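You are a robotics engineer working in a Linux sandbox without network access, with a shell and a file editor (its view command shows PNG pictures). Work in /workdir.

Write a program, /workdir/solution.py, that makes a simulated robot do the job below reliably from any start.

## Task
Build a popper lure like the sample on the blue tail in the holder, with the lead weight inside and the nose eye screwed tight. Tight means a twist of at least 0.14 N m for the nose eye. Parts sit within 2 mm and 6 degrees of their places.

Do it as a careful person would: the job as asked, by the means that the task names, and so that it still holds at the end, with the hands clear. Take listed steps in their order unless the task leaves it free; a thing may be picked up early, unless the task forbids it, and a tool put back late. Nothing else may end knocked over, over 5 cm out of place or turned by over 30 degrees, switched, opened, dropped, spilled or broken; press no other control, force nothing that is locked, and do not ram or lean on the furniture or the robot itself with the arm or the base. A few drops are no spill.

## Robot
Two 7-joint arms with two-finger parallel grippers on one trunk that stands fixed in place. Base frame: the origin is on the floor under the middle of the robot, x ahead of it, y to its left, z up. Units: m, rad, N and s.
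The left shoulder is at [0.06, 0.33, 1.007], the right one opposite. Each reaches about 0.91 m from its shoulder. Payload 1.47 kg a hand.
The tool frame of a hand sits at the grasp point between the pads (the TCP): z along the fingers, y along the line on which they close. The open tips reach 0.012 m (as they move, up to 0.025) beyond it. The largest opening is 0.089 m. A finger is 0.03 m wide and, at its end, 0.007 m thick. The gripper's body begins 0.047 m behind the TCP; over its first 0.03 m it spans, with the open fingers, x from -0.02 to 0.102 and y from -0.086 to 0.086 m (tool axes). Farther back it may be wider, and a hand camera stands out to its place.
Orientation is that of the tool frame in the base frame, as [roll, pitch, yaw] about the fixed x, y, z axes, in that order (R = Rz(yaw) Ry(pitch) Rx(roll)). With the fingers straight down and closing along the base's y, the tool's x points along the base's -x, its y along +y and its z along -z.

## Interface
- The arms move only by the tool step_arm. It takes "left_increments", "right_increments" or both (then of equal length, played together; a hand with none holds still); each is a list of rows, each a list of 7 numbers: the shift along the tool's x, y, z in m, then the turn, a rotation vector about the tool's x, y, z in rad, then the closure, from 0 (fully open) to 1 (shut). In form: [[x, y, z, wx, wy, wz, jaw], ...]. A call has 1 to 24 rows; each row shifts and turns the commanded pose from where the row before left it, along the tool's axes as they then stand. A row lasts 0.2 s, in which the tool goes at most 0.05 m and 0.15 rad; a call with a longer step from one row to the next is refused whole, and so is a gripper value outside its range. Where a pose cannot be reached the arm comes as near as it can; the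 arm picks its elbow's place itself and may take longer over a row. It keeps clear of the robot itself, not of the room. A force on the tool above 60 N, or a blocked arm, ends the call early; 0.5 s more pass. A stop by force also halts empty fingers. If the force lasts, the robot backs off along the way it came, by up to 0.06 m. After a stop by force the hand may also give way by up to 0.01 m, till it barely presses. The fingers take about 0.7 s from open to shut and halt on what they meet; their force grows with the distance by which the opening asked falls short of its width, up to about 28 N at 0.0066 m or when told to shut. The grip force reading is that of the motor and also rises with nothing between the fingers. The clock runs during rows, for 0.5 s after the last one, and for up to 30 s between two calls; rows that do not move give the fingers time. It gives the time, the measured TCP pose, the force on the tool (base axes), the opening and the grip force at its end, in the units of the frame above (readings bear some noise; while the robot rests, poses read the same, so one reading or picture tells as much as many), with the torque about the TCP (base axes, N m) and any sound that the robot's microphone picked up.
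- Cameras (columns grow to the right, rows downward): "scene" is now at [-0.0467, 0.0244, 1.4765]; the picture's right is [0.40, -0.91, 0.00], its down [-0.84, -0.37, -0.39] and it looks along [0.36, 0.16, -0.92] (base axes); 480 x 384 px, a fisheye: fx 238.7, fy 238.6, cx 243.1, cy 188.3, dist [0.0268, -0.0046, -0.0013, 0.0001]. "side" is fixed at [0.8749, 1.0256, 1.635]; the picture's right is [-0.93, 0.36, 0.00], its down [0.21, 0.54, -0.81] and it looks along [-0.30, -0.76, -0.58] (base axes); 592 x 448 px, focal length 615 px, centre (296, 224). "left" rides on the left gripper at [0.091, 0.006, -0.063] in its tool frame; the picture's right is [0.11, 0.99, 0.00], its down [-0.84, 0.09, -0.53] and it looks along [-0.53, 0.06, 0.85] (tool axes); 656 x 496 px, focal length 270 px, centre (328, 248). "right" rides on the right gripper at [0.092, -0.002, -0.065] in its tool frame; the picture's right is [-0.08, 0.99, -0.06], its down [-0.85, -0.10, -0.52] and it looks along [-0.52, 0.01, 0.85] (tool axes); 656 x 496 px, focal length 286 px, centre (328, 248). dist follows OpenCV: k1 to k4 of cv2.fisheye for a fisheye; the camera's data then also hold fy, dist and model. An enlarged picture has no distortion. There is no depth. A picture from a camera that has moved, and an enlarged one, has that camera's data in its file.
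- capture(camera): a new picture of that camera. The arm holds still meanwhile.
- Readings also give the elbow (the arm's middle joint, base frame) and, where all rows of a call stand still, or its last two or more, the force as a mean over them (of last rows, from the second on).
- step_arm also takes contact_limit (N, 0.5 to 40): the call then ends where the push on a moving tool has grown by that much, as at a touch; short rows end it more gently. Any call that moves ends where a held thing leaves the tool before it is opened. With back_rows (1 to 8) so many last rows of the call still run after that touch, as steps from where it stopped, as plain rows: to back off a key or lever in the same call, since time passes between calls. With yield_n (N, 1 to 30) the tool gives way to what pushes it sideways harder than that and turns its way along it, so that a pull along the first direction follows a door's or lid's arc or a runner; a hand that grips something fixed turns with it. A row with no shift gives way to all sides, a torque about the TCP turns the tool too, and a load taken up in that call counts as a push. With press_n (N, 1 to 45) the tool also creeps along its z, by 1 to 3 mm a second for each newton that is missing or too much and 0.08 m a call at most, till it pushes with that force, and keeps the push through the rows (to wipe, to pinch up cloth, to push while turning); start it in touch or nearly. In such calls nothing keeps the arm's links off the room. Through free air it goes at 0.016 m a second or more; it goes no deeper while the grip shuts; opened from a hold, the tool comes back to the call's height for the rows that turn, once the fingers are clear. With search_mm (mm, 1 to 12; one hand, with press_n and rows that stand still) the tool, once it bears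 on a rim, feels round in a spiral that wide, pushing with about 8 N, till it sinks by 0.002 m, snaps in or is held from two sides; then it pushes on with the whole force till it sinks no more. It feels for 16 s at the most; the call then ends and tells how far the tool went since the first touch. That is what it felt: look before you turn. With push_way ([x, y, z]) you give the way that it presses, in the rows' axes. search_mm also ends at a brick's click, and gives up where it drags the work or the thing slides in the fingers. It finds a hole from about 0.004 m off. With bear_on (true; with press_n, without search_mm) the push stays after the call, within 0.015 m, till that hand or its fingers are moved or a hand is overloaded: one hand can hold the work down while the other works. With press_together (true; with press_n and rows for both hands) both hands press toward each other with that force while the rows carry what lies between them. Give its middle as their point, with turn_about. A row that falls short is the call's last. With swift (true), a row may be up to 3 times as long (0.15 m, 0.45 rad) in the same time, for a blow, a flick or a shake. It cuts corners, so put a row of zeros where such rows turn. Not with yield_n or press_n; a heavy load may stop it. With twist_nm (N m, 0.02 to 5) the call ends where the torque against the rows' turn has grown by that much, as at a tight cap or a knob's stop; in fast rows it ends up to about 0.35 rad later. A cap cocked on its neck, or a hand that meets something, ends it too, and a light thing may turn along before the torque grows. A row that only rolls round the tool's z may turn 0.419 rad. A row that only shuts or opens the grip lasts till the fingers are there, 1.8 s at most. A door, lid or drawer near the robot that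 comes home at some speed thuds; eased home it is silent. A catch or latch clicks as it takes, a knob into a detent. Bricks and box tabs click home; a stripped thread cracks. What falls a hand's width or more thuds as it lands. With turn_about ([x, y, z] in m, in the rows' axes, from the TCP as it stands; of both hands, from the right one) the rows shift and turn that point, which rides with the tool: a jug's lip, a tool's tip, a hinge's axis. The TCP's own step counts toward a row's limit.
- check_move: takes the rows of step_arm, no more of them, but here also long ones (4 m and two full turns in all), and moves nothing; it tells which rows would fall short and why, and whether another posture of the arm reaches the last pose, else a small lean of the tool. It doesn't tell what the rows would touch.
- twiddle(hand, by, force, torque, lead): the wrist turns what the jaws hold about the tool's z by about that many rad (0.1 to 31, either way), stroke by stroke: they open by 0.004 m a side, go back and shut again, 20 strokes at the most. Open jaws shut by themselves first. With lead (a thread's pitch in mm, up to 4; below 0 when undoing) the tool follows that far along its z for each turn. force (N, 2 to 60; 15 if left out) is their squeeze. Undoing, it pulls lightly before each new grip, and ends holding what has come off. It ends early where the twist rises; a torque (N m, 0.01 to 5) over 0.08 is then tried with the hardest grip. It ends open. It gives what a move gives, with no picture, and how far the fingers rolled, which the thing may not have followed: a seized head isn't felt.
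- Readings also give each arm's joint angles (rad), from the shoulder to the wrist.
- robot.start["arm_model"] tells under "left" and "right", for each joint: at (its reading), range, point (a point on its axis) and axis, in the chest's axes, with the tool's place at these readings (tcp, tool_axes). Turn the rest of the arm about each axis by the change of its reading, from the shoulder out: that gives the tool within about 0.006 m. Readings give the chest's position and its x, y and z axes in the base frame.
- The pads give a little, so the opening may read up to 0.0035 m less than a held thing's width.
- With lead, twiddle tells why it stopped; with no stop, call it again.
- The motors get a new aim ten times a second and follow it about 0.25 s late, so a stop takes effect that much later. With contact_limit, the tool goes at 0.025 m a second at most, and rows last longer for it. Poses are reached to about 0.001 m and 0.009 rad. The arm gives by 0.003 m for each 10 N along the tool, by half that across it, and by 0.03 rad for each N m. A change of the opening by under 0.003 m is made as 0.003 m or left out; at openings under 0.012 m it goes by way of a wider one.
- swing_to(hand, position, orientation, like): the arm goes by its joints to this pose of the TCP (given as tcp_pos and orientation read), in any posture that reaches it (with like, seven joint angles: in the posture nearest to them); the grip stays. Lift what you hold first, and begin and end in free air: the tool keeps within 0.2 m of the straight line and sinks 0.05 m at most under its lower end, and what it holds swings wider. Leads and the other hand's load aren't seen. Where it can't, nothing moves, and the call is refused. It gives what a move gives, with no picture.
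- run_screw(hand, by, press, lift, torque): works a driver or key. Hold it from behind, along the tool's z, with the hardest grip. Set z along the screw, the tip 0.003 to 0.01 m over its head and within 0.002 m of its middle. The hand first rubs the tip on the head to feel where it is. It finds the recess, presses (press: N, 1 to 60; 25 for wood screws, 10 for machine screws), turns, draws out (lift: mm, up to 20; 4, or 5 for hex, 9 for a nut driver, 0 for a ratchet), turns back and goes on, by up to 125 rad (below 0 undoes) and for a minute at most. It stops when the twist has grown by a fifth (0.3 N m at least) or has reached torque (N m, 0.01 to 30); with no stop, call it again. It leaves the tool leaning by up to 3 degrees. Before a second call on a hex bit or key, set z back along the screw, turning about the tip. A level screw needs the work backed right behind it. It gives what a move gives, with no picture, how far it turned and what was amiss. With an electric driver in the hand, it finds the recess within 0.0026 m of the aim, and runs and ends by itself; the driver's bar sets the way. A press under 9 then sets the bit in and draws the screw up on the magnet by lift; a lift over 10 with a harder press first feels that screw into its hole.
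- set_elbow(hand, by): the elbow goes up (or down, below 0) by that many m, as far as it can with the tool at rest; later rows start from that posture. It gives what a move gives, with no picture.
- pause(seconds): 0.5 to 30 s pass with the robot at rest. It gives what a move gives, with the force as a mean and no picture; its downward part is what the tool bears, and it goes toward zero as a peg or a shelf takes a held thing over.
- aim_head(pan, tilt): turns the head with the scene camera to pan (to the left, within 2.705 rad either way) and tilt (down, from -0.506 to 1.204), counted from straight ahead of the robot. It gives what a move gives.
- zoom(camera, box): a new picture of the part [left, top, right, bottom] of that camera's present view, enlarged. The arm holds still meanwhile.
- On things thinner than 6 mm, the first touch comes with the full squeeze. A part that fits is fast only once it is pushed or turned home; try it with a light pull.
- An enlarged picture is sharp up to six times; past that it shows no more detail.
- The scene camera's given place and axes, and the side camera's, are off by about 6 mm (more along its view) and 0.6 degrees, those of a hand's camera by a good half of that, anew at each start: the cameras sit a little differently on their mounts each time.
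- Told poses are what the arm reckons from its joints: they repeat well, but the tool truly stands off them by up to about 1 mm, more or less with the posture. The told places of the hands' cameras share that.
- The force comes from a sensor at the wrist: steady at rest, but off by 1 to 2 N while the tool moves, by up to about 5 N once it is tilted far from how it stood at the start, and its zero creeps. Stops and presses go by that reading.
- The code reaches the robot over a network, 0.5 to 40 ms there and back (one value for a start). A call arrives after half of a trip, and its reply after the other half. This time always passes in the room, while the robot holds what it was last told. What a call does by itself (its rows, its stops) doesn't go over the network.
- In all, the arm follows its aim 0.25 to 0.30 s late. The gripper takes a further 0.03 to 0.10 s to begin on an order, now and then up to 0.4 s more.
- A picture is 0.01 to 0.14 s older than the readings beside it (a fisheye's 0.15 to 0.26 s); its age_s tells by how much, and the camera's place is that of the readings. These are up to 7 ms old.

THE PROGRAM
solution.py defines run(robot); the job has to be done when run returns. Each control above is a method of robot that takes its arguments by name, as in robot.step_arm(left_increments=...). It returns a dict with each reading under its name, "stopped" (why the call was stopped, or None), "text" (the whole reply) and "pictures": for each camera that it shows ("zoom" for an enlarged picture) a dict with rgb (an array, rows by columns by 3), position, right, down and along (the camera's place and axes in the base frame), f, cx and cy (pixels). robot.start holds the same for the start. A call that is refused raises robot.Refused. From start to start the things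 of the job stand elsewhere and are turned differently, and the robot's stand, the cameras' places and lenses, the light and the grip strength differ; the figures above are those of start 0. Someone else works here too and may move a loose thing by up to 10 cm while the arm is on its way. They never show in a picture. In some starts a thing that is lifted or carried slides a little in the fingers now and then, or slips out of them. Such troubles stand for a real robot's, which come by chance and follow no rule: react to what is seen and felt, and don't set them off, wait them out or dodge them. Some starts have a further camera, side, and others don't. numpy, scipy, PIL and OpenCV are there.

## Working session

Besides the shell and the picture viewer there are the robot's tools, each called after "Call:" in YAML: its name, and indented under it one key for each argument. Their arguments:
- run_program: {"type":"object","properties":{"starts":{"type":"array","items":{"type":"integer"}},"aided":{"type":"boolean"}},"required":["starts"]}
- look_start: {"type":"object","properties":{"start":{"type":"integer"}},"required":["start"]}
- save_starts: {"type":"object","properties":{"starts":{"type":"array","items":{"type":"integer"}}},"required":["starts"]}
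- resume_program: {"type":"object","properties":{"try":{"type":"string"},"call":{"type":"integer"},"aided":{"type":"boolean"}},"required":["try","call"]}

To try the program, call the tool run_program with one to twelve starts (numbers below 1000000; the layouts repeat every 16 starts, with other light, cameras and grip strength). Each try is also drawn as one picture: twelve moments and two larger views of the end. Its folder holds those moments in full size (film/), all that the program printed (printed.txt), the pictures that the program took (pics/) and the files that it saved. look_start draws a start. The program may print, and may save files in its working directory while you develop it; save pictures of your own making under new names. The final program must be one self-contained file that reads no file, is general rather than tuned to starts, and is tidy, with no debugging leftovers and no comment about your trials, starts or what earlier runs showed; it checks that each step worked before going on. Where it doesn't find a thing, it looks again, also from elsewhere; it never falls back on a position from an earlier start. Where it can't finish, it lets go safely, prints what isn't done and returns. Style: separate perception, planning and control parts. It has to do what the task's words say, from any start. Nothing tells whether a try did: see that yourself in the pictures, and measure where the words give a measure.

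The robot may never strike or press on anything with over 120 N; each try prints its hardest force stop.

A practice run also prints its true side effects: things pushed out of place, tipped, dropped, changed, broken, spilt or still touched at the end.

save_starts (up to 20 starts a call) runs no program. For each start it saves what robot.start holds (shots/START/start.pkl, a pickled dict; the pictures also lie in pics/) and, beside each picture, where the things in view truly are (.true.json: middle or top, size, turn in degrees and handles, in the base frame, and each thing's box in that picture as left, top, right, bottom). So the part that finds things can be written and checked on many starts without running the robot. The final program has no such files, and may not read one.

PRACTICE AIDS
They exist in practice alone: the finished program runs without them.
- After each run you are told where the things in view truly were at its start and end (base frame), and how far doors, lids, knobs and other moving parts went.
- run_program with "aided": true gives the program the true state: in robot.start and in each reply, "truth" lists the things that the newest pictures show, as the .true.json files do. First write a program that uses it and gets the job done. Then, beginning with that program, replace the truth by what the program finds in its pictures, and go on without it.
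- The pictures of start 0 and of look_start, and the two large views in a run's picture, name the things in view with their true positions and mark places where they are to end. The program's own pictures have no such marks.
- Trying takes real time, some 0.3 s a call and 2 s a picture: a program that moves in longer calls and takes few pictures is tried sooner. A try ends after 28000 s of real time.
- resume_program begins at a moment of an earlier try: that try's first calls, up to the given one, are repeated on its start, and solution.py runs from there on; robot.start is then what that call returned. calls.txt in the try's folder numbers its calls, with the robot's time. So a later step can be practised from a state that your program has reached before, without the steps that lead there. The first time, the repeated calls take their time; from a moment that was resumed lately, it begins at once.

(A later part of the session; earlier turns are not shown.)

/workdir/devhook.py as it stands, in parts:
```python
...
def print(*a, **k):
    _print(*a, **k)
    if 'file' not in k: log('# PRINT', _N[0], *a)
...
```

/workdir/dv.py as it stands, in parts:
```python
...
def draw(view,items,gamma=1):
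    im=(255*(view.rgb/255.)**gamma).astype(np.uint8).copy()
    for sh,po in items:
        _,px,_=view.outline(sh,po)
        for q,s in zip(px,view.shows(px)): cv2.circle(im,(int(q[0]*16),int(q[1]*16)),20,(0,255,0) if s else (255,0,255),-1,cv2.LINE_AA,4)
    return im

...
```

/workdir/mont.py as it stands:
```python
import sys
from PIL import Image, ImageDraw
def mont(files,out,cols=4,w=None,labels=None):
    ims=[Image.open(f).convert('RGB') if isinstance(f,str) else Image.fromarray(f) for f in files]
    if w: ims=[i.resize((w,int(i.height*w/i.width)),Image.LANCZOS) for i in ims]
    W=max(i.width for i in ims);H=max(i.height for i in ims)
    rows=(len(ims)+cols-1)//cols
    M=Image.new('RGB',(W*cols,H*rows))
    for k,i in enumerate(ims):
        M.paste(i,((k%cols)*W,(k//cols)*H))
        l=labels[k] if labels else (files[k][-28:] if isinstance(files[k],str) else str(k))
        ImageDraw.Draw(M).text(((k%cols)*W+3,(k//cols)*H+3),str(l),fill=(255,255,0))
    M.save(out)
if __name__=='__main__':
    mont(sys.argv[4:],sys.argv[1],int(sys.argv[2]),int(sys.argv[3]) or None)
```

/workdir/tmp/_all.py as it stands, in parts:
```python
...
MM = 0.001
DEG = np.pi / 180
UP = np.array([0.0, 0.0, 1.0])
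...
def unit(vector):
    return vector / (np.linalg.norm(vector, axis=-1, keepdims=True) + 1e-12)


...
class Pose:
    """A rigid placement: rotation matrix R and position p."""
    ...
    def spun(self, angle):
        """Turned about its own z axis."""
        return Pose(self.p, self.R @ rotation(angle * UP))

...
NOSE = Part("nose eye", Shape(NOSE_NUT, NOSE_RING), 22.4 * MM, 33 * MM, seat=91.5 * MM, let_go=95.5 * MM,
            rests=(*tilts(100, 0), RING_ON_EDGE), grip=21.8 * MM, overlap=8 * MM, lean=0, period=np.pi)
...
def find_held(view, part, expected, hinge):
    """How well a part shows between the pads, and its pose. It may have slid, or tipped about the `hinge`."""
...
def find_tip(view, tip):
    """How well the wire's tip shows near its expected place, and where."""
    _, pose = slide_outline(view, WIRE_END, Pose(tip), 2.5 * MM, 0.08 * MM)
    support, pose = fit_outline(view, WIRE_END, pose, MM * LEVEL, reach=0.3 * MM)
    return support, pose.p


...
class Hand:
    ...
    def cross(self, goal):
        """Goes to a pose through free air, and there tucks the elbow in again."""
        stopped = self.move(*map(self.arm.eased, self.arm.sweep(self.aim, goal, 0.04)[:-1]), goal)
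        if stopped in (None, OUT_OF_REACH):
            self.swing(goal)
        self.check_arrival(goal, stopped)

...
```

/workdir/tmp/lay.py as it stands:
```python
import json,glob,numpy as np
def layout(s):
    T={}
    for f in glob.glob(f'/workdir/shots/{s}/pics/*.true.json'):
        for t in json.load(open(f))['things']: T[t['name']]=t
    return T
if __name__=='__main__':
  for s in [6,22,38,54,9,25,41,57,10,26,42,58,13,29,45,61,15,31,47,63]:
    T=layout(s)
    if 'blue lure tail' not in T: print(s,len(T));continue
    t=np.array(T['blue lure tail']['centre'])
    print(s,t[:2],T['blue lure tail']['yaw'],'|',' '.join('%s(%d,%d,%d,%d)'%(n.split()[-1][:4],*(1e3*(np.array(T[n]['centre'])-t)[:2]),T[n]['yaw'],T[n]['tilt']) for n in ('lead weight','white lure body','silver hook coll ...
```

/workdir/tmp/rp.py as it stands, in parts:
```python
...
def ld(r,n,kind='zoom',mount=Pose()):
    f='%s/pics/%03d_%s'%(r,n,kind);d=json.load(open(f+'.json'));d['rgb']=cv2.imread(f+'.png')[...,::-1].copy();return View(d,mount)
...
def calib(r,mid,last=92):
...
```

```bash
cd /workdir && cat src/p4*.py src/p5*.py
```

```text
# =============================================================================
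# Planning
# =============================================================================

class Kinematics:
    """The postures of one arm, with the elbow up and tucked in."""

    ELBOW_ROOM = {1: 0.12, -1: 0.012}   # behind and beside the left shoulder, and the right one, which is by a shelf
    HAND_LENGTH, WRIST_OFFSET = 0.247, 0.076
    EASY_REACH, MOST_REACH = 0.43, 0.632
    WRIST_ACROSS = 0.15
    LEAST_AGILITY = 0.042
    LEAST_WRIST_BEND = 0.3

    def __init__(self, model, chest):
        self.at = np.array(model["at"])
        self.low, self.high = np.array(model["range"]).T
        self.points = chest(model["point"])
        self.axes = unit(np.array(model["axis"])) @ chest.R.T
        self.tool = chest * Pose(model["tcp"], Rotation.from_matrix(np.array(model["tool_axes"]).T).as_matrix())
        self.shoulder = self.points[0]
        self.outward = np.sign(self.shoulder[1])

    def forward(self, joints):
        """The tool's pose, and a point and the direction of each joint's axis."""
        R, p = np.eye(3), np.zeros(3)
        points, axes = np.empty((7, 3)), np.empty((7, 3))
        for i, turn in enumerate(self.axes * (joints - self.at)[:, None]):
            points[i], axes[i] = R @ self.points[i] + p, R @ self.axes[i]
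            R = R @ rotation(turn)
            p = points[i] - R @ self.points[i]
        return Pose(p, R) * self.tool, points, axes

    def bearing(self, point):
        return heading(point - self.shoulder)

    def twist(self, tool):
        """The tool's turn about the vertical, from where its camera is on the side away from the shoulder."""
        return wrap(azimuth_of(tool) - self.bearing(tool.p))

    def sweep(self, start, goal, step):
        """Poses that lead to a goal, with the wrist turning the way round that its joints allow."""
        ends = [np.r_[tool.p, self.bearing(tool.p) + self.twist(tool), lean_of(tool)] for tool in (start, goal)]
        change = ends[1] - ends[0]
        count = int(max(np.linalg.norm(change[:3]), 0.3 * np.linalg.norm(change[3:])) / step) + 2
        return [Pose(x[:3], tool_axes(*x[3:])) for x in np.linspace(*ends, count)[1:-1]] + [goal]

    def to_wrist(self, pose):
        return pose.p - self.HAND_LENGTH * pose.axis - self.shoulder

    def spare_reach(self, pose):
        """Roughly how much farther the wrist could be from the shoulder."""
        x, y, along = self.to_wrist(pose) @ pose.R
        return self.MOST_REACH - np.hypot(along, np.hypot(x, y) - self.WRIST_OFFSET)

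    def eased(self, pose):
        """The pose, shifted level till the wrist is neither too near the shoulder nor too far from it."""
        out = self.to_wrist(pose) * LEVEL
        near, far = self.EASY_REACH - np.linalg.norm(out), 1.2 * (0.015 - self.spare_reach(pose))
        return pose.shifted((max(near, 0) - max(far, 0)) * unit(out))

    def follow(self, pose, joints, free=np.ones(7)):
        """The posture for a pose that grows out of `joints`, or None."""
        joints = np.array(joints, float)
        for _ in range(40):
            tool, points, axes = self.forward(joints)
            error = np.r_[pose.p - tool.p, 0.3 * cv2.Rodrigues(pose.R @ tool.R.T)[0].ravel()]
            if np.linalg.norm(error) < 2e-4:
                return joints
            jacobian = np.c_[np.cross(axes, tool.p - points), 0.3 * axes].T * free
            step = jacobian.T @ np.linalg.solve(jacobian @ jacobian.T + 1e-4 * np.eye(6), error)
            joints += step * min(1, 0.4 / np.abs(step).max())
        return None

    def is_easy(self, joints, floor=lambda points: 0):
        """Whether a posture is off stops and singularities, with the elbow in and the forearm over the `floor`."""
        if joints is None or np.any((joints < self.low + 0.2) | (joints > self.high - 0.2)):
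            return False
        tool, points, axes = self.forward(joints)
        agility = np.linalg.svd(np.c_[np.cross(axes, tool.p - points), 0.3 * axes], compute_uv=False)[-1]
        elbow, wrist = points[3], points[5:]
        forearm = np.r_[np.linspace(elbow, wrist[0], 8), wrist[1:]]
        return (agility > self.LEAST_AGILITY and joints[5] > self.LEAST_WRIST_BEND
                and max((elbow - self.shoulder) * [-1, self.outward, 0]) < self.ELBOW_ROOM[self.outward]
                and min(wrist[:, 1] * self.outward) > -self.WRIST_ACROSS and np.all(forearm[:, 2] > floor(forearm)))

    def posture(self, pose):
        """An easy posture for a pose, or None."""
        if self.spare_reach(pose) < 0:
            return None
        for swivel in (0.0, 0.35, -0.35):
            seed = np.array([self.axes[0, 2] * self.bearing(pose.p - 0.2 * pose.axis), 0.2, swivel, 1.5, 0, 1.0, 0])
            seed[6] = heading(self.forward(seed)[0].R.T @ pose.R[:, 0]) * self.axes[0, 2]
            joints = self.follow(pose, seed, np.array([1, 1, 0, 1, 1, 1, 1]))
            if joints is not None and self.is_easy(wrap(joints)):
                return wrap(joints)
        return None

    def can_follow(self, path, floor):
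        """Whether the arm can take up the first pose and go straight on through the others."""
        joints = self.posture(path[0])
        for pose in along_path(path, 0.05, 0.25):
            if not self.is_easy(joints, floor):
                return False
            joints = self.follow(pose, joints)
        return self.is_easy(joints, floor)


def along_path(path, shift, turn, about=(0, 0, 0)):
    """Steps no longer than `shift` and `turn`, in which the tool's point `about` goes straight from pose to pose."""
    steps = []
    for start, goal in zip(path, path[1:]):
        swing, run = rotation_vector(goal.R @ start.R.T), goal(about) - start(about)
        count = np.ceil(max(np.linalg.norm(goal.p - start.p) / shift, np.linalg.norm(swing) / turn) - 0.01)
        steps += [start.turned(k / count * swing, start(about)).shifted(k / count * run) for k in np.arange(count) + 1]
    return steps


def tool_axes(azimuth, lean):
    """Fingers down, then swung by `lean` toward `azimuth`, which is also the camera's side."""
    return rotation(azimuth * UP) @ rotation([0, -lean, 0]) @ np.diag([1.0, -1.0, -1.0])


def azimuth_of(tool):
    return heading(tool.R[:, 1]) + np.pi / 2


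def lean_of(tool):
    return np.arctan2(tool.R[2, 0], -tool.R[2, 2])


def pinch(point, azimuth, lean, width, overlap):
    """The tool's pose that has a point well between the pads, while they reach `overlap` below it."""
    sine, cosine = abs(np.sin(lean)), np.cos(lean)
    inset = max((overlap - PAD_CORNER) / (sine + cosine), PAD_CORNER * (1 - 2 * sine))
    across = (inset + PAD_CORNER - PAD_HALF_WIDTH) * (1 if lean >= 0 else -1)
    along = fingertip(width) - PAD_CORNER - (overlap - PAD_CORNER - inset * sine) / cosine
    axes = tool_axes(azimuth, lean)
    return Pose(point - axes @ [across, 0, along], axes)


def rest_pose(arm):
    return Pose(arm.shoulder + [0.5, max(0.1 * arm.outward, 0), 0.22], tool_axes(0, 5 * DEG))


def first_viewpoints(arm):
    """Poses from which the hand's camera looks down on what stands before the robot."""
    return [Pose(arm.shoulder + [ahead, -inward * arm.outward, 0.1], tool_axes(0, 35 * DEG))
            for ahead, inward in ((0.48, 0.33), (0.48, 0.45), (0.54, 0.18), (0.58, 0.33))]


def gripper_boxes(opening):
    return np.r_[finger_boxes(opening), PALM_BOXES + np.array([[-4 * MM], [4 * MM]])]


def farthest(tool, boxes, direction):
    """How far boxes on the tool reach in a direction."""
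    return tool.p @ direction + np.max(boxes * (direction @ tool.R), axis=1).sum(1).max()


def gap(tool, boxes, cloud):
    """The least distance between boxes on the tool and some points."""
    local = tool.inverse()(cloud)[:, None]
    outside = np.maximum(np.abs(local - boxes.mean(1)) - np.ptp(boxes, axis=1) / 2, 0)
    return np.sqrt(np.einsum("ijk,ijk->ij", outside, outside).min())


def room_at(spot, cloud):
    """The level distance from a spot to the nearest of some points."""
    return np.linalg.norm((cloud - spot) * LEVEL, axis=1).min()


def pads_close_freely(tool, part, pose):
    """Whether nothing that sticks out of the part is in the way of the pads."""
    boxes = finger_boxes(part.width + MM) + np.outer([-1, 1], [4, 0, 4]) * MM
    return gap(tool, boxes, pose(part.shape.cloud)) > 0


@dataclass
class Transfer:
    """A way to take a part from where it rests to the wire, or to a better spot on the table."""

    arm: Kinematics
    part: Part
    source: Pose
    goal: Pose
    grip: Pose      # the tool in the part's frame
    to_wire: bool


class Planner:
    """Chooses grasps, paths and viewpoints. The arms are listed with the one at work first."""

    CLEAR_HEIGHT = 0.045    # of the gripper's lowest point over the wire's tip
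    TRAVEL_HEIGHT = 0.07
    TRAVEL_LEAN = 35 * DEG
    WRIST_HEIGHT = 0.075    # over what is under it
    WORK_DEPTH = 0.14       # of the free part of the bench behind the holder
    LEAST_ROOM = 2.5 * MM
    AMPLE_ROOM = 12 * MM
    CARRY_ROOM = 15 * MM
    PUSH_LENGTH = 55 * MM

    def __init__(self, bench, arms):
        self.bench, self.arms = bench, arms

    def raised(self, tool, height):
        return tool.shifted(max(self.bench.tip[2] + height + farthest(tool, gripper_boxes(0.03), -UP), 0) * UP)

    def approach(self, arm, tool):
        """The way down to a pose: from one fit for travel, by one straight over it."""
        over = self.raised(tool, self.CLEAR_HEIGHT)
        axes = tool_axes(azimuth_of(tool), np.clip(lean_of(tool), -self.TRAVEL_LEAN, self.TRAVEL_LEAN))
        return [arm.eased(self.raised(Pose(over.p, axes), self.TRAVEL_HEIGHT)), over, tool]

    def can_follow(self, arm, *tools):
        """Whether the arm can come down to the first pose, go through the others and rise again."""
        path = self.approach(arm, tools[0]) + list(tools[1:-1])
        path += self.approach(arm, tools[-1])[::-1] if len(tools) > 1 else []
        return min(map(arm.spare_reach, path)) > 0 and arm.can_follow(path, self.forearm_floor)

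    def forearm_floor(self, points):
        over_wire = np.linalg.norm((points - self.bench.tip) * LEVEL, axis=1) < self.WRIST_HEIGHT
        return np.where(over_wire, self.bench.tip[2], self.bench.table) + self.WRIST_HEIGHT

    def stand_off(self, transfer):
        """The tool's pose to which a part is carried: just over its spot, or by the wire's tip but not hiding it."""
        tool = transfer.goal * transfer.grip
        if not transfer.to_wire:
            return tool.shifted(self.CARRY_ROOM * UP)
        aside = (transfer.part.width / 2 + 10 * MM) * unit(np.cross(tool.R[:, 1], UP)) * (lean_of(tool) < 80 * DEG)
        return tool.shifted(self.bench.tip + aside + 18 * MM * UP - transfer.goal.p)

    def carry(self, transfer):
        """The tool's way from the grasp to the stand-off, no higher than the things between them call for."""
        held = transfer.grip.inverse()(transfer.part.shape.cloud)
        boxes = np.r_[gripper_boxes(transfer.part.width), [[held.min(0), held.max(0)]]]
        cloud = np.concatenate(self.bench.clouds(but=transfer.part))

        def is_clear(tool):
            return -farthest(tool, boxes, -UP) > self.bench.tip[2] + self.CARRY_ROOM or (
                -farthest(tool, PALM_BOXES, -UP) > self.bench.table + self.WRIST_HEIGHT
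                and self.overreach(tool, boxes) == 0 and gap(tool, boxes, cloud) > self.CARRY_ROOM)

        path, goal = [transfer.source * transfer.grip], self.stand_off(transfer)
        for tool in transfer.arm.sweep(path[0], goal.at_height(path[0].p[2]), 0.025):
            tool = tool.shifted(self.CARRY_ROOM * UP)
            while not is_clear(tool):
                tool = tool.shifted(10 * MM * UP)
            height = max(tool.p[2], path[-1].p[2])
            path += [path[-1].at_height(height), tool.at_height(height), tool]
        return path + [goal]

    def can_carry(self, transfer):
        tool = transfer.goal * transfer.grip
        return self.can_follow(transfer.arm, tool) and self.can_follow(transfer.arm, *self.carry(transfer), tool)

    def overreach(self, tool, boxes):
        """How far boxes on the tool reach in among the things at the back of the bench."""
        return max(farthest(tool, boxes, AHEAD) - self.bench.tail.p[0] - self.WORK_DEPTH, 0)

    def crowding(self, tool, opening, cloud):
        """A cost for the nearness of things as the tool comes down; infinite if it might touch one."""
        boxes = gripper_boxes(opening)
        if -farthest(tool, PALM_BOXES, -UP) < self.bench.table + 8 * MM:
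            return np.inf
        room = self.AMPLE_ROOM
        for rise in (0, 0.03, 0.08):
            room = min(room, gap(tool.shifted(rise * UP), boxes, cloud))
            if room < self.LEAST_ROOM:
                return np.inf
        return 4 * (1 - room / self.AMPLE_ROOM) + self.overreach(tool, boxes) / 0.02

    def grasps(self, part, pose):
        """Arms and tool poses that can take a resting part, the best first."""
        point = pose(part.grip * UP)
        square, skews = heading(pose.axis), (0, -15, 15, -30, 30) if part is NOSE else (0,)
        if stands(pose):
            point[2] = self.bench.table + part.grip
            square, skews = pose.yaw + np.pi / 2, (0,) if part is NOSE else range(0, 180, 15)
        overlap = min(part.overlap, point[2] - self.bench.table - 0.6 * MM)
        best_lean = -45 if upside_down(pose) else part.lean
        cloud, options = np.concatenate(self.bench.clouds(but=part)), []
        for side, skew, lean in product((0, 180), skews, (-45, -25, 0, 10, 25, 38, 50)):
            tool = pinch(point, square + (side + skew) * DEG, lean * DEG, part.width, overlap)
            if pads_close_freely(tool, part, pose):
                cost = self.crowding(tool, part.opening, cloud)
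                cost += (abs(lean - best_lean) + 2 * abs(skew) * (part is NOSE)) / 30
                options += [(cost + self.effort(arm, tool), arm, tool) for arm in self.arms if cost < np.inf]
        return ((arm, tool) for _, arm, tool in sorted(options, key=itemgetter(0)) if self.can_follow(arm, tool))

    def effort(self, arm, tool):
        """A cost for a change of arms, a twisted wrist and a reach across the robot."""
        return self.arms.index(arm) + abs(arm.twist(tool)) / 2 + max(-tool.p[1] * arm.outward, 0) / 0.1

    def to_wire(self, part, pose):
        """A transfer that takes a resting part to the wire in one go, or None."""
        cloud = np.concatenate(self.bench.clouds(but=part))
        goals = [self.bench.tail.shifted(part.let_go * UP).spun(angle) for angle in np.arange(0, 360, 15) * DEG]
        for arm, tool in islice(self.grasps(part, pose), 30):
            grip = pose.inverse() * tool
            for goal in sorted(goals, key=lambda goal: self.effort(arm, goal * grip)) if grip.R[2, 2] < 0.4 else ():
                transfer = Transfer(arm, part, pose, goal, grip, to_wire=True)
                if self.crowding(goal * grip, part.width + MM, cloud) < np.inf and self.can_carry(transfer):
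                    return transfer
        return None

    def free_spots(self, part):
        """Spots on the table among those where parts have lain, the roomiest first."""
        cloud = np.concatenate(self.bench.clouds(but=part))
        spots = [self.bench.on_table((a + b) / 2) for a, b in product(self.bench.bare_spots, repeat=2)]
        rooms = [(room_at(spot, cloud), Pose(spot)) for spot in spots]
        return [pose.p for pose in distinct([room for room in rooms if room[0] > 0.04], 12)]

    def to_better_spot(self, part, pose):
        """Moves and turns a part so that it can go on the wire. One that is upside down is laid on its side."""
        cloud, spots = np.concatenate(self.bench.clouds(but=part)), self.free_spots(part)
        for arm, tool in islice(self.grasps(part, pose), 40):
            grip = pose.inverse() * tool
            axes = rotation(np.pi / 2 * upside_down(pose) * tool.R[:, 1]) @ pose.R
            goals = [part.resting(rotation(angle * UP) @ axes, spot)
                     for spot in spots for angle in np.arange(0, 360, 30) * DEG]
            for goal in goals:
                transfer = Transfer(arm, part, pose, goal, grip, to_wire=False)
                if (self.crowding(goal * grip, part.opening, cloud) < 1
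                        and self.can_carry(transfer) and self.to_wire(part, goal)):
                    return transfer
        return None

    def transfer(self, part):
        """The next transfer that gets a part nearer to the wire, of itself or of a part in its way; or None."""
        if self.bench.is_on_edge(part):
            return None
        pose = self.bench.loose[part]
        asides = (self.to_better_spot(other, place) for other, place in self.bench.loose.items()
                  if other is not part and room_at(pose(part.middle), place(other.shape.cloud)) < part.width + 15 * MM)
        return self.to_wire(part, pose) or self.to_better_spot(part, pose) or next(filter(None, asides), None)

    def push_ways(self, part):
        """Directions in which a part can slide and roll on without harm, the roomiest first."""
        cloud, middle = np.concatenate(self.bench.clouds(but=part)), self.bench.loose[part](part.middle)
        spots, options = np.array([self.bench.tail.p, *self.bench.bare_spots])[:, :2], []
        low, high = spots.min(0) + [0.02, 0], spots.max(0) + [0.06, 0]
        for way in circle(1, 0, 24):
            rooms = [room_at(middle + run * way, cloud) for run in np.linspace(0, self.PUSH_LENGTH, 6)]
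            end = (middle + self.PUSH_LENGTH * way)[:2]
            if (np.all((low < end) & (end < high))
                    and min(rooms) > min(rooms[0] - 2 * MM, max(part.width, part.height) / 2)):
                options.append((0.02 * way @ AHEAD - rooms[-1], way))
        return [way for _, way in sorted(options, key=itemgetter(0))]

    def push(self, part):
        """An arm, and the ends of a move in which its shut fingers slide a part into the open; or None."""
        others, own = np.concatenate(self.bench.clouds(but=part)), self.bench.loose[part](part.shape.cloud)
        ways = self.push_ways(part)
        point = self.bench.on_table(self.bench.loose[part](part.middle)) + 5 * MM * UP
        point += part.width / 5 * unit(sum(ways, np.zeros(3)))
        tools = [pinch(point, azimuth * DEG, lean * DEG, 0, 4 * MM)
                 for lean in (0, 25, -25, 38, 50, -45, 60) for azimuth in range(0, 360, 15)]
        stances = [(arm, tool) for tool in tools if self.crowding(tool, 0, others) < np.inf
                   for arm in self.arms if self.can_follow(arm, tool)]
        for way, (arm, tool) in product(ways, stances):
            path = [tool, tool.shifted(0.6 * self.PUSH_LENGTH * way)]
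            while self.crowding(path[0], 0, own) == np.inf:
                path.insert(0, path[0].shifted(-5 * MM * way))
            if all(self.crowding(tool, 0, others) < np.inf for tool in path) and self.can_follow(arm, *path):
                return arm, path[0], path[-1]
        return None

    def stroke(self, part, pose, angle, flat):
        """An arm and a tool pose from which it can turn a part on the wire by an angle, or None.

        With `flat`, the pads face the part's flat sides, or lead them by as little as the reach allows.
        """
        point, options = np.append(self.bench.tip[:2], pose.p[2] + part.grip), []
        for arm, lead, lean in product(self.arms, range(0, 360, 10), (36, 42, 30, 48)):
            tools = [pinch(point, pose.yaw - lead * DEG + turn, lean * DEG, part.width, part.overlap)
                     for turn in np.linspace(0, angle, 5)]
            cost = self.effort(arm, tools[2]) + abs(lean - 36) / 60 + flat * (lead % 180)
            options.append((cost, arm, tools))
        upright = Pose(point - part.grip * UP).spun(pose.yaw)
        return next(((arm, tools[0]) for _, arm, tools in sorted(options, key=itemgetter(0))
                     if pads_close_freely(tools[0], part, upright) and self.can_follow(arm, *tools)), None)

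    def reachable(self, tools):
        return (tool for tool in tools if self.can_follow(self.arms[0], tool))

    def wire_viewpoints(self):
        """Poses from which the hand's camera sees both ends of the wire, from different sides."""
        tip = self.bench.tip
        for offset, lean, place in ((0, 25, (0, 0, 50)), (-45, 38, (0, 0, 55)), (0, 40, (120, 0, 90)),
                                    (45, 38, (0, 0, 55)), (35, 60, (20, 0, 80)), (-35, 60, (20, 0, 80)),
                                    (-20, 35, (60, 0, 60)), (20, 35, (60, 0, 60))):
            axes = tool_axes(self.arms[0].bearing(tip) + offset * DEG, lean * DEG)
            yield from self.reachable(self.approach(self.arms[0], Pose(tip - axes @ place * MM, axes))[1:2])

    def table_viewpoints(self):
        """Poses from which the hand's camera looks down on the table round the holder."""
        return self.reachable(Pose(self.bench.tip + [back, aside, 0.13], tool_axes(0, 35 * DEG))
                              for back, aside in ((-0.13, 0.05), (-0.13, -0.1), (-0.13, 0.22), (-0.03, 0.05)))

    def side_viewpoints(self):
        """Poses from which the hand's camera sees the lure from the robot's side."""
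        tip, cloud = self.bench.tip, np.concatenate(self.bench.clouds())
        for lean, azimuth in product((72, 80, 64), np.array([0, -20, 20, -40, 40]) * DEG):
            camera = Pose(tip + rotation(azimuth * UP) @ [-0.145, 0, 0.07], tool_axes(azimuth, lean * DEG))
            tool = camera * Pose(-CAMERA_PLACE)
            if self.crowding(tool, FULL_OPENING, cloud) < 1:
                yield from self.reachable([tool])
```

```bash
cd /workdir && cat tmp/rp.py; sed -n '262,292p' runs/046_start250/calls.txt | cut -c1-260; ls runs/046_start250/pics | sed -n '1,400p' | tr '\n' ' ' | cut -c1-3000; cat runs/046_start250/printed.txt | head -20; ls runs/046_start250 runs/046_start250/film
```

```text
from dv import *
import json,os
def ld(r,n,kind='zoom',mount=Pose()):
    f='%s/pics/%03d_%s'%(r,n,kind);d=json.load(open(f+'.json'));d['rgb']=cv2.imread(f+'.png')[...,::-1].copy();return View(d,mount)
def nums(r,kind='zoom'): return sorted(int(f.split('/')[-1].split('_')[0]) for f in glob.glob(r+'/pics/*_%s.png'%kind))
def calib(r,mid,last=92):
    tail=Pose(np.array(mid)-[0,0,.0145]).spun(-np.pi/2);N=nums(r)
    pairs=[n for n in N if n+1 in N and n-1 not in N and n+2 not in N and 11<n<last];out=[]
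    for ns in (pairs[:5],pairs[-5:]):
        S=[s for s in (sight_wire(ld(r,n),ld(r,n+1),tail) for n in ns) if s]
        m,tip=solve_mount(S,tail);yaw=tail.yaw+wrap(holder_yaw(S)-tail.yaw,np.pi)
        b=Bench(Pose().spun(yaw));b.note_tip(tip);out.append((m,b));print(ns,len(S),tip*1e3,round(yaw/DEG,1))
    return out
262 376.7 s step_arm
263 379.5 s step_arm
264 380.6 s step_arm
265 383.8 s step_arm
266 385.2 s swing_to
267 386.0 s step_arm
268 390.0 s step_arm
269 392.5 s step_arm
270 393.6 s pause
271 393.6 s zoom
272 394.7 s step_arm
273 397.4 s step_arm
274 398.6 s step_arm
275 404.2 s step_arm
276 409.4 s step_arm
277 410.4 s pause
278 410.5 s zoom
279 411.6 s zoom
280 412.6 s step_arm
281 414.6 s step_arm
282 415.7 s step_arm
283 416.9 s step_arm
284 419.4 s step_arm
285 420.7 s step_arm
286 423.1 s step_arm
287 424.1 s pause
288 424.1 s zoom
289 425.7 s step_arm
290 427.2 s step_arm
291 430.6 s step_arm
292 431.9 s swing_to
000_left.json 000_left.png 000_right.json 000_right.png 000_scene.json 000_scene.png 000_side.json 000_side.png 007_right.json 007_right.png 008_zoom.json 008_zoom.png 014_zoom.json 014_zoom.png 015_zoom.json 015_zoom.png 021_zoom.json 021_zoom.png 022_zoom.json 022_zoom.png 028_zoom.json 028_zoom.png 029_zoom.json 029_zoom.png 036_zoom.json 036_zoom.png 037_zoom.json 037_zoom.png 043_zoom.json 043_zoom.png 044_zoom.json 044_zoom.png 054_zoom.json 054_zoom.png 055_zoom.json 055_zoom.png 063_zoom.json 063_zoom.png 064_zoom.json 064_zoom.png 070_zoom.json 070_zoom.png 071_zoom.json 071_zoom.png 078_zoom.json 078_zoom.png 079_zoom.json 079_zoom.png 085_zoom.json 085_zoom.png 086_zoom.json 086_zoom.png 092_left.json 092_left.png 093_zoom.json 093_zoom.png 094_zoom.json 094_zoom.png 095_zoom.json 095_zoom.png 096_zoom.json 096_zoom.png 097_zoom.json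 097_zoom.png 098_zoom.json 098_zoom.png 099_zoom.json 099_zoom.png 1005_right.json 1005_right.png 1006_zoom.json 1006_zoom.png 1007_zoom.json 1007_zoom.png 1008_zoom.json 1008_zoom.png 1009_zoom.json 1009_zoom.png 100_zoom.json 100_zoom.png 1010_zoom.json 1010_zoom.png 1011_zoom.json 1011_zoom.png 1012_zoom.json 1012_zoom.png 1013_zoom.json 1013_zoom.png 1014_zoom.json 1014_zoom.png 1015_zoom.json 1015_zoom.png 1016_zoom.json 1016_zoom.png 1017_zoom.json 1017_zoom.png 1018_zoom.json 1018_zoom.png 1019_zoom.json 1019_zoom.png 101_zoom.json 101_zoom.png 1021_zoom.json 1021_zoom.png 1022_zoom.json 1022_zoom.png 1023_zoom.json 1023_zoom.png 1024_zoom.json 1024_zoom.png 1025_zoom.json 1025_zoom.png 1026_zoom.json 1026_zoom.png 1027_zoom.json 1027_zoom.png 1028_zoom.json 1028_zoom.png 1031_right.json 1031_right.png 1032_zoom.json 1032_zoom.png 1033_zoom.json 1033_zoom.png 1034_zoom.json 1034_zoom.png 1035_zoom.json 1035_zoom.png 1036_zoom.json 1036_zoom.png 1037_zoom.json 1037_zoom.png 1038_zoom.json 1038_zoom.png 1039_zoom.json 1039_zoom.png 1040_zoom.json 1040_zoom.png 1041_zoom.json 1041_zoom.png 1042_zoom.json 1042_zoom.png 1043_zoom.json 1043_zoom.png 1044_zoom.json 1044_zoom.png 1045_zoom.json 1045_zoom.png 1046_zoom.json 1046_zoom.png 1047_zoom.json 1047_zoom.png 1048_zoom.json 1048_zoom.png 1049_zoom.json 1049_zoom.png 1050_zoom.json 1050_zoom.png 1051_zoom.json 1051_zoom.png 1052_zoom.json 1052_zoom.png 1053_zoom.json 1053_zoom.png 1056_right.json 1056_right.png 1057_zoom.json 1057_zoom.png 1058_zoom.json 1058_zoom.png 1059_zoom.json 1059_zoom.png 1060_zoom.json 1060_zoom.png 1061_zoom.json 1061_zoom.png 1062_zoom.json 1062_zoom.png 1063_zoom.json 1063_zoom.png 1064_zoom.json 1064_zoom.png 1065_zoom.json 1065_zoom.png 1066_zoom.json 1066_zoom.png 1067_zoom.json 1067_zoom.png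 1068_zoom.json 1068_zoom.png 1069_zoom.json 1069_zoom.png 1070_zoom.json 1070_zoom.png 1071_zoom.json 1071_zoom.png 1072_zoom.json 1072_zoom.png 1073_zoom.json 1073_zoom.png 1075_zoom.json 1075_zoom.png 1076_zoom.json 1076_zoom.png 1077_zoom.json 1077_zoom.png 1078_zoom.json 1078_zoom.png 1079_zoom.json 1079_zoom.png 1083_zoom.json 
Setback with the hook collar: the fingers met something on their way down.
Setback with the nose eye: the fingers missed its ring.
Setback with the nose eye: it is not to be seen.
Setback with the nose eye: it is not to be seen.
Setback with the nose eye: it is not to be seen.
Setback with the nose eye: it is no longer where it was.
Setback with the nose eye: it is not to be seen.
Setback with the nose eye: it is not to be seen.
Setback with the nose eye: it is not to be seen.
Setback with the nose eye: it is not to be seen.
Setback with the nose eye: it is not to be seen.
Setback with the nose eye: it is not to be seen.
Setback with the nose eye: it is not to be seen.
Stopped: the nose eye could not be mounted.
Not mounted: nose eye
runs/046_start250:
calls.txt
film
film.png
pics
printed.txt
solution.py

runs/046_start250/film:
00_0s.png
01_47s.png
02_92s.png
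03_164s.png
04_257s.png
05_395s.png
06_568s.png
07_702s.png
08_865s.png
09_1126s.png
10_1388s.png
11_1683s.png
```

```bash
cd /workdir && cat devhook.py mkres2.py x12.py x13.py x11.py; cat xr.py | cut -c1-400
```

```text
# ---- dev ----
import pickle, time, traceback
def angle_between(a, b): return np.arctan2(np.linalg.norm(np.cross(a, b)), a @ b)
np.set_printoptions(precision=2, suppress=True, linewidth=220)
_LOG = open('log.txt', 'a')
_N = [0]
def log(*a):
    print(*a, file=_LOG, flush=True)
_call = Link.call
def _logged(self, control, **kw):
    _N[0] += 1
    try:
        r = _call(self, control, **kw)
    except Setback as e:
        log(_N[0], 'REFUSED', e); raise
    if control in ('zoom', 'capture'):
        log(_N[0], control, kw); return r
    side = kw.get('hand') or ('left' if 'left_increments' in kw else 'right' if 'right_increments' in kw else None)
    if side is None:
        log(_N[0], control, 'F', r['left_contact_force'], r['right_contact_force']); return r
    rows = kw.get(side + '_increments')
    d = '' if rows is None else '%d rows %s' % (len(rows), np.round(np.sum(rows, 0)[:6] * 1e3, 1))
    log(_N[0], 't%.1f' % r['time'], control[:5], side[0], d, {k: v for k, v in kw.items() if not isinstance(v, (list, str))} or '',
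        '-> p', np.round(np.array(r[side + '_tcp_pos']) * 1e3, 1), 'F', r[side + '_contact_force'], 'T', r[side + '_ft_torque'],
        'w%.1f' % (r[side + '_gripper_width'] * 1e3), 'g', r[side + '_grasp_force'], (r['stopped'] or '')[:90],
        {k: v for k, v in r.items() if k not in _KEYS and 'joints allow' not in k and 'stopped in' not in k} or '')
    j = np.array(r[side + '_joint angles'])
    log('   J', j, 'E', np.round(np.array(r[side + '_elbow']) * 1e3), ('like %s off %.2f' % (np.array(kw['like']), np.abs(j - kw['like']).max())) if 'like' in kw else '')
    return r
_KEYS = set(['stopped', 'text', 'time', 'chest position', 'chest axes', 'head pan, tilt', 'pictures', 'truth'] + [s + '_' + k for s in ('left', 'right') for k in ('tcp_pos', 'orientation', 'contact_force', 'ft_torque', 'gripper_width', 'grasp_force', 'joint angles', 'elbow', 'mean force')])
Link.call = _logged
_as_view = Hand.as_view
def _kept(self, picture):
    v = _as_view(self, picture); v.n = _N[0]
    pic = dict(picture); pic['rgb'] = cv2.imencode('.png', pic['rgb'])[1]
    with open('views.pkl', 'ab') as f:
        pickle.dump((_N[0], self.side, pic, self.mount.__dict__, self.pose.__dict__, self.width), f)
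    return v
Hand.as_view = _kept

def _fmt(x):
    if isinstance(x, Pose): return 'P(%s yaw%.1f tilt%.1f)' % (np.round(x.p * 1e3, 1), x.yaw / DEG, angle_between(x.axis, UP) / DEG)
    if isinstance(x, Part): return x.name
    if isinstance(x, View): return 'v%s' % getattr(x, 'n', '')
    if isinstance(x, Kinematics): return 'LR'[int(x.outward < 0)]
    if isinstance(x, Transfer): return 'T(%s %s -> %s wire=%s)' % (_fmt(x.arm), _fmt(x.source * x.grip), _fmt(x.goal * x.grip), x.to_wire)
    if isinstance(x, (list, tuple)): return '[' + ', '.join(map(_fmt, x[:4])) + ']'
    if isinstance(x, np.ndarray): return str(np.round(x * 1e3, 1))
    if isinstance(x, (float, np.floating)): return '%.3f' % x
    return '' if isinstance(x, (Job, Planner, Hand)) else str(x)
def _traced(f, name, args=True):
    def g(*a, **k):
        t = time.process_time(); r = f(*a, **k)
        log('#', _N[0], name, *(map(_fmt, a) if args else ()), '=>', _fmt(r), '%.1fs' % (time.process_time() - t))
        if a and isinstance(a[0], View):
            with open('fits.pkl', 'ab') as h: pickle.dump((name, [_plain(x) for x in a]), h)
        return r
    return g
def _plain(x):
    return ('view', x.n) if isinstance(x, View) else ('pose', x.__dict__) if isinstance(x, Pose) else ('part', PARTS.index(x)) if isinstance(x, Part) else ('', x)
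for _n in 'confirm_tail sight_wire find_sample identify find_resting find_held find_tip find_threaded'.split():
    globals()[_n] = _traced(globals()[_n], _n)
for _n in 'solve_mount holder_yaw'.split():
    globals()[_n] = _traced(globals()[_n], _n, False)
Planner.transfer = _traced(Planner.transfer, 'transfer'); Job.release_ring = _traced(Job.release_ring, 'STROKE', False); Hand.lower = _traced(Hand.lower, 'lower', False)
_print = print
def print(*a, **k):
    _print(*a, **k)
    if 'file' not in k: log('# PRINT', _N[0], *a)
_JOBS, _init = [], Job.__init__
def _noted(self, robot):
    _init(self, robot); _JOBS.append(self)
Job.__init__ = _noted
_run = run
def run(robot):
    t = time.time()
    try: _run(robot)
    except Exception:
        log(traceback.format_exc()); print('EXCEPTION', traceback.format_exc()[-600:])
    try:
        job = _JOBS[-1]
        if job.bench: job.travel(next(job.planner.side_viewpoints()), FULL_OPENING); job.hand.look()
    except Exception: log(traceback.format_exc())
    robot.aim_head(pan=0.0, tilt=0.75)
    log('# real time %.0f s' % (time.time() - t))
"""mkres2.py RUNFOLDER x y z(tail middle) -> xr.py from the pictures of an unlogged try"""
from dv import *
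import json
r=sys.argv[1];tail=Pose(np.array(sys.argv[2:5],float)-[0,0,.0145]).spun(-np.pi/2)
def load(n):
    f='%s/pics/%03d_zoom'%(r,n);d=json.load(open(f+'.json'));d['rgb']=cv2.imread(f+'.png')[...,::-1].copy();return View(d)
N=sorted(int(f.split('/')[-1][:3]) for f in glob.glob(r+'/pics/*_zoom.png'))
pairs=[n for n in N if n+1 in N and n-1 not in N and n+2 not in N and 11<n<int(sys.argv[5])];out=[]
for ns in (pairs[:5],pairs[-5:]):
    S=[s for s in (sight_wire(load(n),load(n+1),tail) for n in ns) if s]
    m,tip=solve_mount(S,tail);yaw=tail.yaw+wrap(holder_yaw(S)-tail.yaw,np.pi);out.append((m.p.tolist(),m.R.tolist(),tip.tolist()));print(ns,len(S),m.p*1e3,tip*1e3,yaw/DEG)
open('xr.py','w').write(f'''
def resumed(robot):
    robot.start['pictures'] = {{s: robot.capture(camera=s)['pictures'][s] for s in ('left', 'right')}}
    job = Job(robot)
    for h, (p, R, t) in zip(job.hands, {out}):
        h.mount = Pose(p, R); h.wire_tip = np.array(t); h.opening = h.width
    job.bench = Bench(Pose().spun({yaw})); job.bench.note_tip(job.hand.wire_tip)
    job.bench.threaded = list(PARTS)
    return job
''')
def _run(robot):
    job = resumed(robot)
    job.to_do = []
    job.assemble(); print('done, drag', job.drag / DEG)
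def _run(robot):
    job = resumed(robot)
    job.bench.threaded = list(PARTS[:4]); job.to_do = [NOSE]
    job.bench.bare_spots = [np.array(p) for p in ([.687,-.042,.814],[.626,-.002,.827],[.717,.19,.808],[.649,.121,.828],[.689,-.116,.809])]
    job.assemble(); print('done')
def _run(robot):
    job = resumed(robot)
    job.hands.sort(key=lambda h: -lean_of(h.pose)); job.bench.note_tip(job.hand.wire_tip)
    job.to_do = [NOSE]
    job.mount(NOSE)
    print('mounted; head in line', job.head_is_in_line())

def resumed(robot):
    robot.start['pictures'] = {s: robot.capture(camera=s)['pictures'][s] for s in ('left', 'right')}
    job = Job(robot)
    for h, (p, R, t) in zip(job.hands, [([0.00376185387585626, -0.0012642845482848987, -0.0033017366932835135], [[0.999974269430907, 0.0021353405474824907, 0.006848415646712578], [-0.0021283150757561774, 0.9999972016123412, -0.0010329774562065955], [-0.006850602240837623, 0.0010183752908428452, 0.9999760157927313]], [0.7320500216963324, 0.01962700200009158, 0.9779678557365625]), ([-0.0022655023700
        h.mount = Pose(p, R); h.wire_tip = np.array(t); h.opening = h.width
    job.bench = Bench(Pose().spun(-1.6800471127074923)); job.bench.note_tip(job.hand.wire_tip)
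    job.bench.threaded = list(PARTS)
    return job
```

```bash
cd /workdir && export PYTHONPATH=$PYTHONPATH:.:tmp OMP_NUM_THREADS=1 && cat dv.py && ls runs/046_start250/pics | grep png | sed 's/_.*//' | sort -n | awk '$1>280 && $1<360' | tr '\n' ' '; ls runs/046_start250/pics | grep -v -e png -e 'zoom.json' | head -20; cat runs/046_start250/pics/320_zoom.json; ls shots | head -30
```

```text
import glob,pickle,sys,time
_src=''.join(open(f).read() for f in sorted(glob.glob('/workdir/src/p*.py')))
open('/workdir/tmp/_all.py','w').write(_src)
exec(compile(_src,'/workdir/tmp/_all.py','exec'))
from mont import mont
def angle_between(a, b): return np.arctan2(np.linalg.norm(np.cross(a, b)), a @ b)
np.set_printoptions(precision=2,suppress=True,linewidth=200)
def draw(view,items,gamma=1):
    im=(255*(view.rgb/255.)**gamma).astype(np.uint8).copy()
    for sh,po in items:
        _,px,_=view.outline(sh,po)
        for q,s in zip(px,view.shows(px)): cv2.circle(im,(int(q[0]*16),int(q[1]*16)),20,(0,255,0) if s else (255,0,255),-1,cv2.LINE_AA,4)
    return im

def views(folder):
    out={}
    with open(folder+'/views.pkl','rb') as f:
        while True:
            try:n,side,pic,m,po,w=pickle.load(f)
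            except EOFError: break
            pic['rgb']=cv2.imdecode(pic['rgb'],1);po=Pose(**po)
            v=View(pic,Pose(**m)).without([po(box_corners(b)) for b in finger_boxes(w)]);v.n=n;v.side=side;v.tool=po;v.width=w;v.pic=pic;out[n]=v
    return out


def fits(folder,V=None):
    V=V or views(folder);out=[]
    with open(folder+'/fits.pkl','rb') as f:
        while True:
            try:name,a=pickle.load(f)
            except EOFError: break
            out.append((name,[V[x] if k=='view' else Pose(**x) if k=='pose' else PARTS[x] if k=='part' else x for k,x in a]))
    return out

def close(name=None,part=None):
    for f,nm,n,pic,m,po,w,k,pose,rest in pickle.load(open('/workdir/tmp/close.pkl','rb')):
        if name in(None,nm) and part in(None,PARTS[k]):
            pic=dict(pic);pic['rgb']=cv2.imdecode(pic['rgb'],1);po=Pose(**po)
            v=View(pic,Pose(**m)).without([po(box_corners(b)) for b in finger_boxes(w)]);v.n=n;v.tool=po;v.tag='%s:%d'%(f.replace('_start','/'),n)
            yield v,PARTS[k],Pose(**pose),*rest
288 295 312 320 321 331 350 357 000_left.json
000_right.json
000_scene.json
000_side.json
007_right.json
092_left.json
1005_right.json
1031_right.json
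1056_right.json
1100_right.json
1125_right.json
1151_right.json
1196_right.json
1221_right.json
1247_right.json
176_right.json
368_right.json
395_right.json
422_right.json
467_right.json
{"position": [0.6004, -0.0992, 1.0946], "right": [-0.0194, -0.9991, -0.0379], "down": [-0.404, 0.0425, -0.9138], "along": [0.9146, -0.0025, -0.4045], "f": 1175.3, "cx": 199.1, "cy": -46.8, "age_s": 0.032}0
1
10
11
12
13
14
15
16
17
18
19
2
22
222
237
25
26
29
3
31
38
4
41
42
45
47
5
54
57
```

```bash
cd /workdir && export PYTHONPATH=$PYTHONPATH:.:tmp OMP_NUM_THREADS=1 && cat > tmp/d250.py <<'E'
from rp import *
r='runs/046_start250'
ims=[ld(r,n).rgb for n in (312,320,321,331)]
cv2.imwrite('tmp/o.png',np.vstack([np.hstack(ims[:2]),np.hstack(ims[2:])])[...,::-1])
E
python3 tmp/d250.py; cat t1.py | head -30; python3 - <<'E'
import json,glob
for f in glob.glob('/workdir/shots/10/pics/*true.json')[:1]:
    print(open(f).read()[:1500])
E
```

```text
from dv import *
sys.path.insert(0,'tmp');from lay import layout
NAMES = {WEIGHT: 'lead weight', BODY: 'white lure body', COLLAR: 'silver hook collar', HEAD: 'red lure head', NOSE: 'nose eye'}
ST=[0,1,2,3,4,5,22,7,8,57,26,11,12,13,14,31]
def world(s):
    T=layout(s);d=pickle.load(open(f'shots/{s}/start.pkl','rb'))
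    table=T['lead weight']['foot_top_z'][0]
    t=T.get('blue lure tail',dict(centre=[.733,.02],yaw=-90))
    b=Bench(Pose([*t['centre'][:2],table+TAIL_HEIGHT]).spun(t['yaw']*DEG))
    b.sample=Pose(b.tail([-.03,.09,SAMPLE_HEIGHT-TAIL_HEIGHT]),tilted(t['yaw']*DEG+np.pi/2,np.pi/2))
    for p in PARTS:
        e=T[NAMES[p]];b.loose[p]=p.resting(tilted(e['yaw']*DEG,e['tilt']*DEG),b.on_table(np.array(e['centre'])))
        if p is COLLAR:b.loose[p]=b.loose[p]*Pose([-.005,0,0])
    b.bare_spots=[q(p.middle) for p,q in b.loose.items()]
    chest=Pose(d["chest position"], np.array(d["chest axes"]).T)
    arms=[Kinematics(d['arm_model'][x],chest) for x in('left','right')]

    return b,Planner(b,arms)
def desc(arm,tool):
    az=heading(tool.R[:,1])+np.pi/2;return '%4d/%3d'%(wrap(az-arm.bearing(tool.p))/DEG,round(np.arctan2(tool.R[2,0],-tool.R[2,2])/DEG))
def use(P,a):P.arms.sort(key=lambda x:x is not a)
if __name__=='__main__':
  for s in (map(int,sys.argv[1:]) if sys.argv[1:] else ST):
    b,P=world(s);row='%2d cal%d tab%d'%(s%16,len(list(P.wire_viewpoints())),len(list(P.table_viewpoints())))
    for p in PARTS:
        t0=time.time()
        while True:
            t=P.transfer(p)
            if t is None: row+=' | NONE';break
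            use(P,t.arm);cl=np.concatenate(b.clouds(but=p))
{"time_s": 0.0, "things": [{"name": "lead weight", "centre": [0.68, -0.24, 0.81], "size": [0.014, 0.014, 0.02], "yaw": -138.0, "tilt": 0, "foot_top_z": [0.8, 0.82], "box": [302, 394, 312, 410]}, {"name": "white lure body", "centre": [0.617, 0.159, 0.823], "size": [0.042, 0.042, 0.045], "yaw": 127.0, "tilt": 0, "foot_top_z": [0.8, 0.845], "box": [404, 211, 428, 243]}, {"name": "silver hook collar", "centre": [0.603, -0.037, 0.804], "size": [0.052, 0.042, 0.008], "yaw": -75.0, "tilt": 0, "foot_top_z": [0.8, 0.808], "box": [334, 280, 360, 304]}, {"name": "red lure head", "centre": [0.712, 0.066, 0.824], "size": [0.045, 0.045, 0.048], "yaw": 10.0, "tilt": 0, "foot_top_z": [0.8, 0.848], "box": [421, 261, 452, 299]}, {"name": "nose eye", "centre": [0.642, -0.131, 0.805], "size": [0.022, 0.014, 0.033], "yaw": 153.0, "tilt": 100, "foot_top_z": [0.795, 0.815], "box": [320, 334, 342, 347]}]}
```

View /workdir/tmp/o.png

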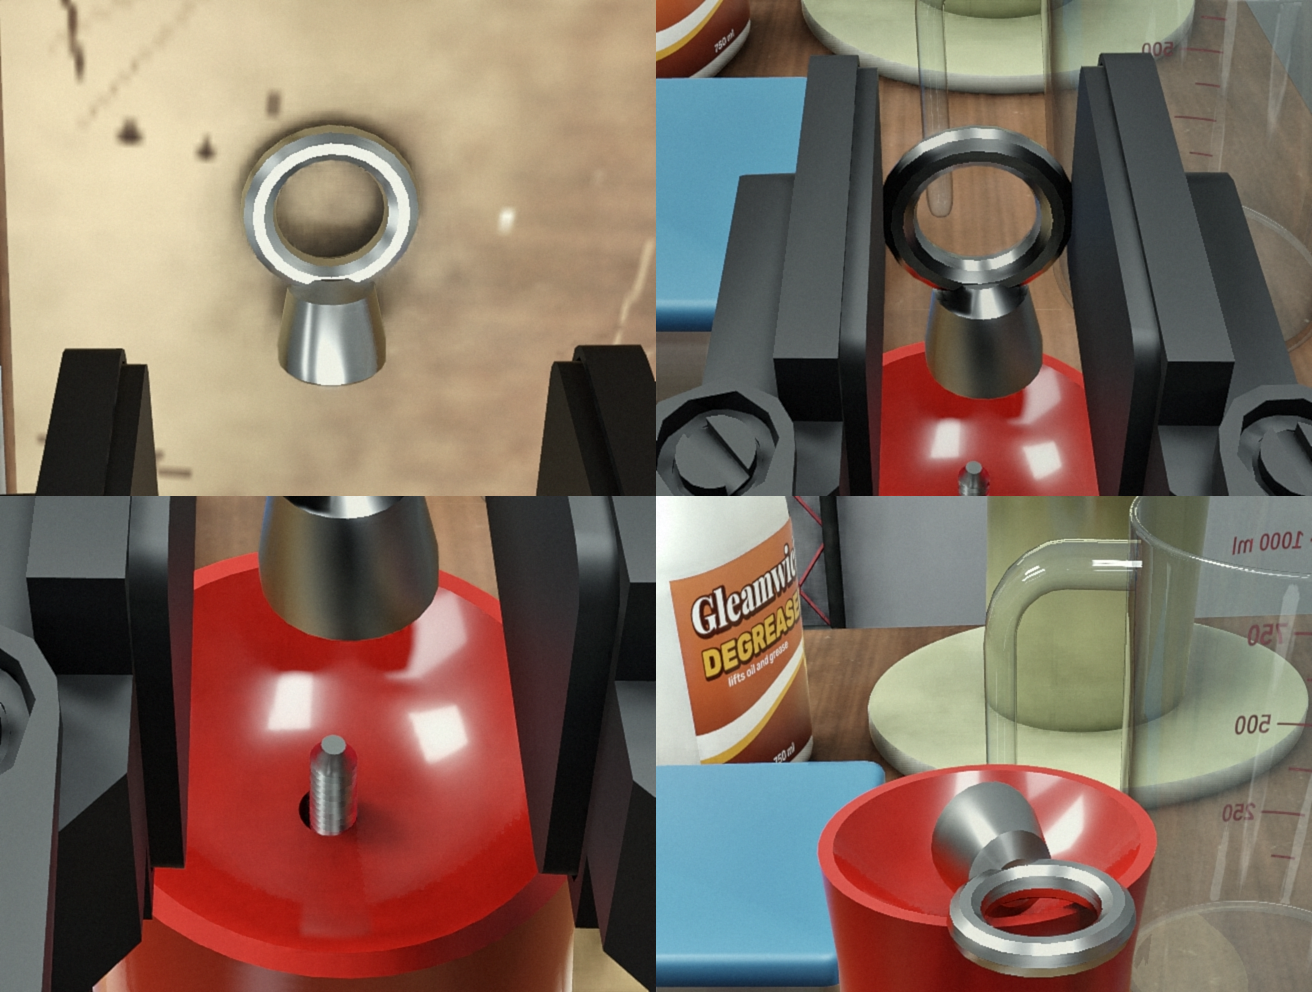

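```bash
cd /workdir && export PYTHONPATH=$PYTHONPATH:.:tmp OMP_NUM_THREADS=1 && cat > tmp/d250.py <<'E'
from rp import *
r='runs/046_start250'
(m0,b0),(m1,b1)=calib(r,[.698,-.103,.888])
for m,b in ((m0,b0),(m1,b1)):
    v=ld(r,321,mount=m);s,t=find_tip(v,b.tip);print('tip',s,(t-b.tip)*1e3)
    if s<.6: continue
    v=ld(r,320,mount=m)
    hinge=unit(np.cross(UP,v.camera.axis))
    out=[]
    for yaw in np.arange(0,360,15):
        e=Pose(b.tip+18*MM*UP,b.tail.spun(yaw*DEG).R)
        if abs(e.R[:,0]@hinge)>.99 :
            ma,p=find_held(v,NOSE,e,e.R[:,0]);print(yaw,ma,(p.p-b.tip)*1e3,p.axis)
            out.append(draw(v,[(NOSE.shape,p)]))
    cv2.imwrite('tmp/o.png',np.hstack(out[:2])[...,::-1])
E
grep -h -A3 -i 'tail' runs/046_start250/*.txt | head; python3 - <<'E'
import sys;sys.path.insert(0,'tmp')
from lay import layout
print(layout(26).get('blue lure tail'))
E
```

```text
{'name': 'blue lure tail', 'centre': [0.707, -0.106, 0.888], 'size': [0.035, 0.035, 0.17], 'yaw': -93.0, 'tilt': 0, 'foot_top_z': [0.803, 0.973]}
```

```bash
cd /workdir && export PYTHONPATH=$PYTHONPATH:.:tmp OMP_NUM_THREADS=1 && sed -i 's/\[.698,-.103,.888\]/[.707,-.106,.888]/' tmp/d250.py && cat tmp/d250.py && python3 tmp/d250.py
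```

```text
from rp import *
r='runs/046_start250'
(m0,b0),(m1,b1)=calib(r,[.707,-.106,.888])
for m,b in ((m0,b0),(m1,b1)):
    v=ld(r,321,mount=m);s,t=find_tip(v,b.tip);print('tip',s,(t-b.tip)*1e3)
    if s<.6: continue
    v=ld(r,320,mount=m)
    hinge=unit(np.cross(UP,v.camera.axis))
    out=[]
    for yaw in np.arange(0,360,15):
        e=Pose(b.tip+18*MM*UP,b.tail.spun(yaw*DEG).R)
        if abs(e.R[:,0]@hinge)>.99 :
            ma,p=find_held(v,NOSE,e,e.R[:,0]);print(yaw,ma,(p.p-b.tip)*1e3,p.axis)
            out.append(draw(v,[(NOSE.shape,p)]))
    cv2.imwrite('tmp/o.png',np.hstack(out[:2])[...,::-1])
[14, 21, 28, 36, 43] 5 [ 707.02 -105.91  970.43] -93.2
[54, 63, 70, 78, 85] 5 [ 707.5  -105.45  972.92] -93.7
tip 0.0 [ 1.71 -1.13  0.  ]
tip 1.0 [ 0.05 -0.35  0.  ]
0 0.6898624982491908 [-2.22 -0.97 19.84] [-0.    0.03  1.  ]
180 0.6892257138907192 [-2.16 -0.97 19.78] [-0.    0.03  1.  ]
```

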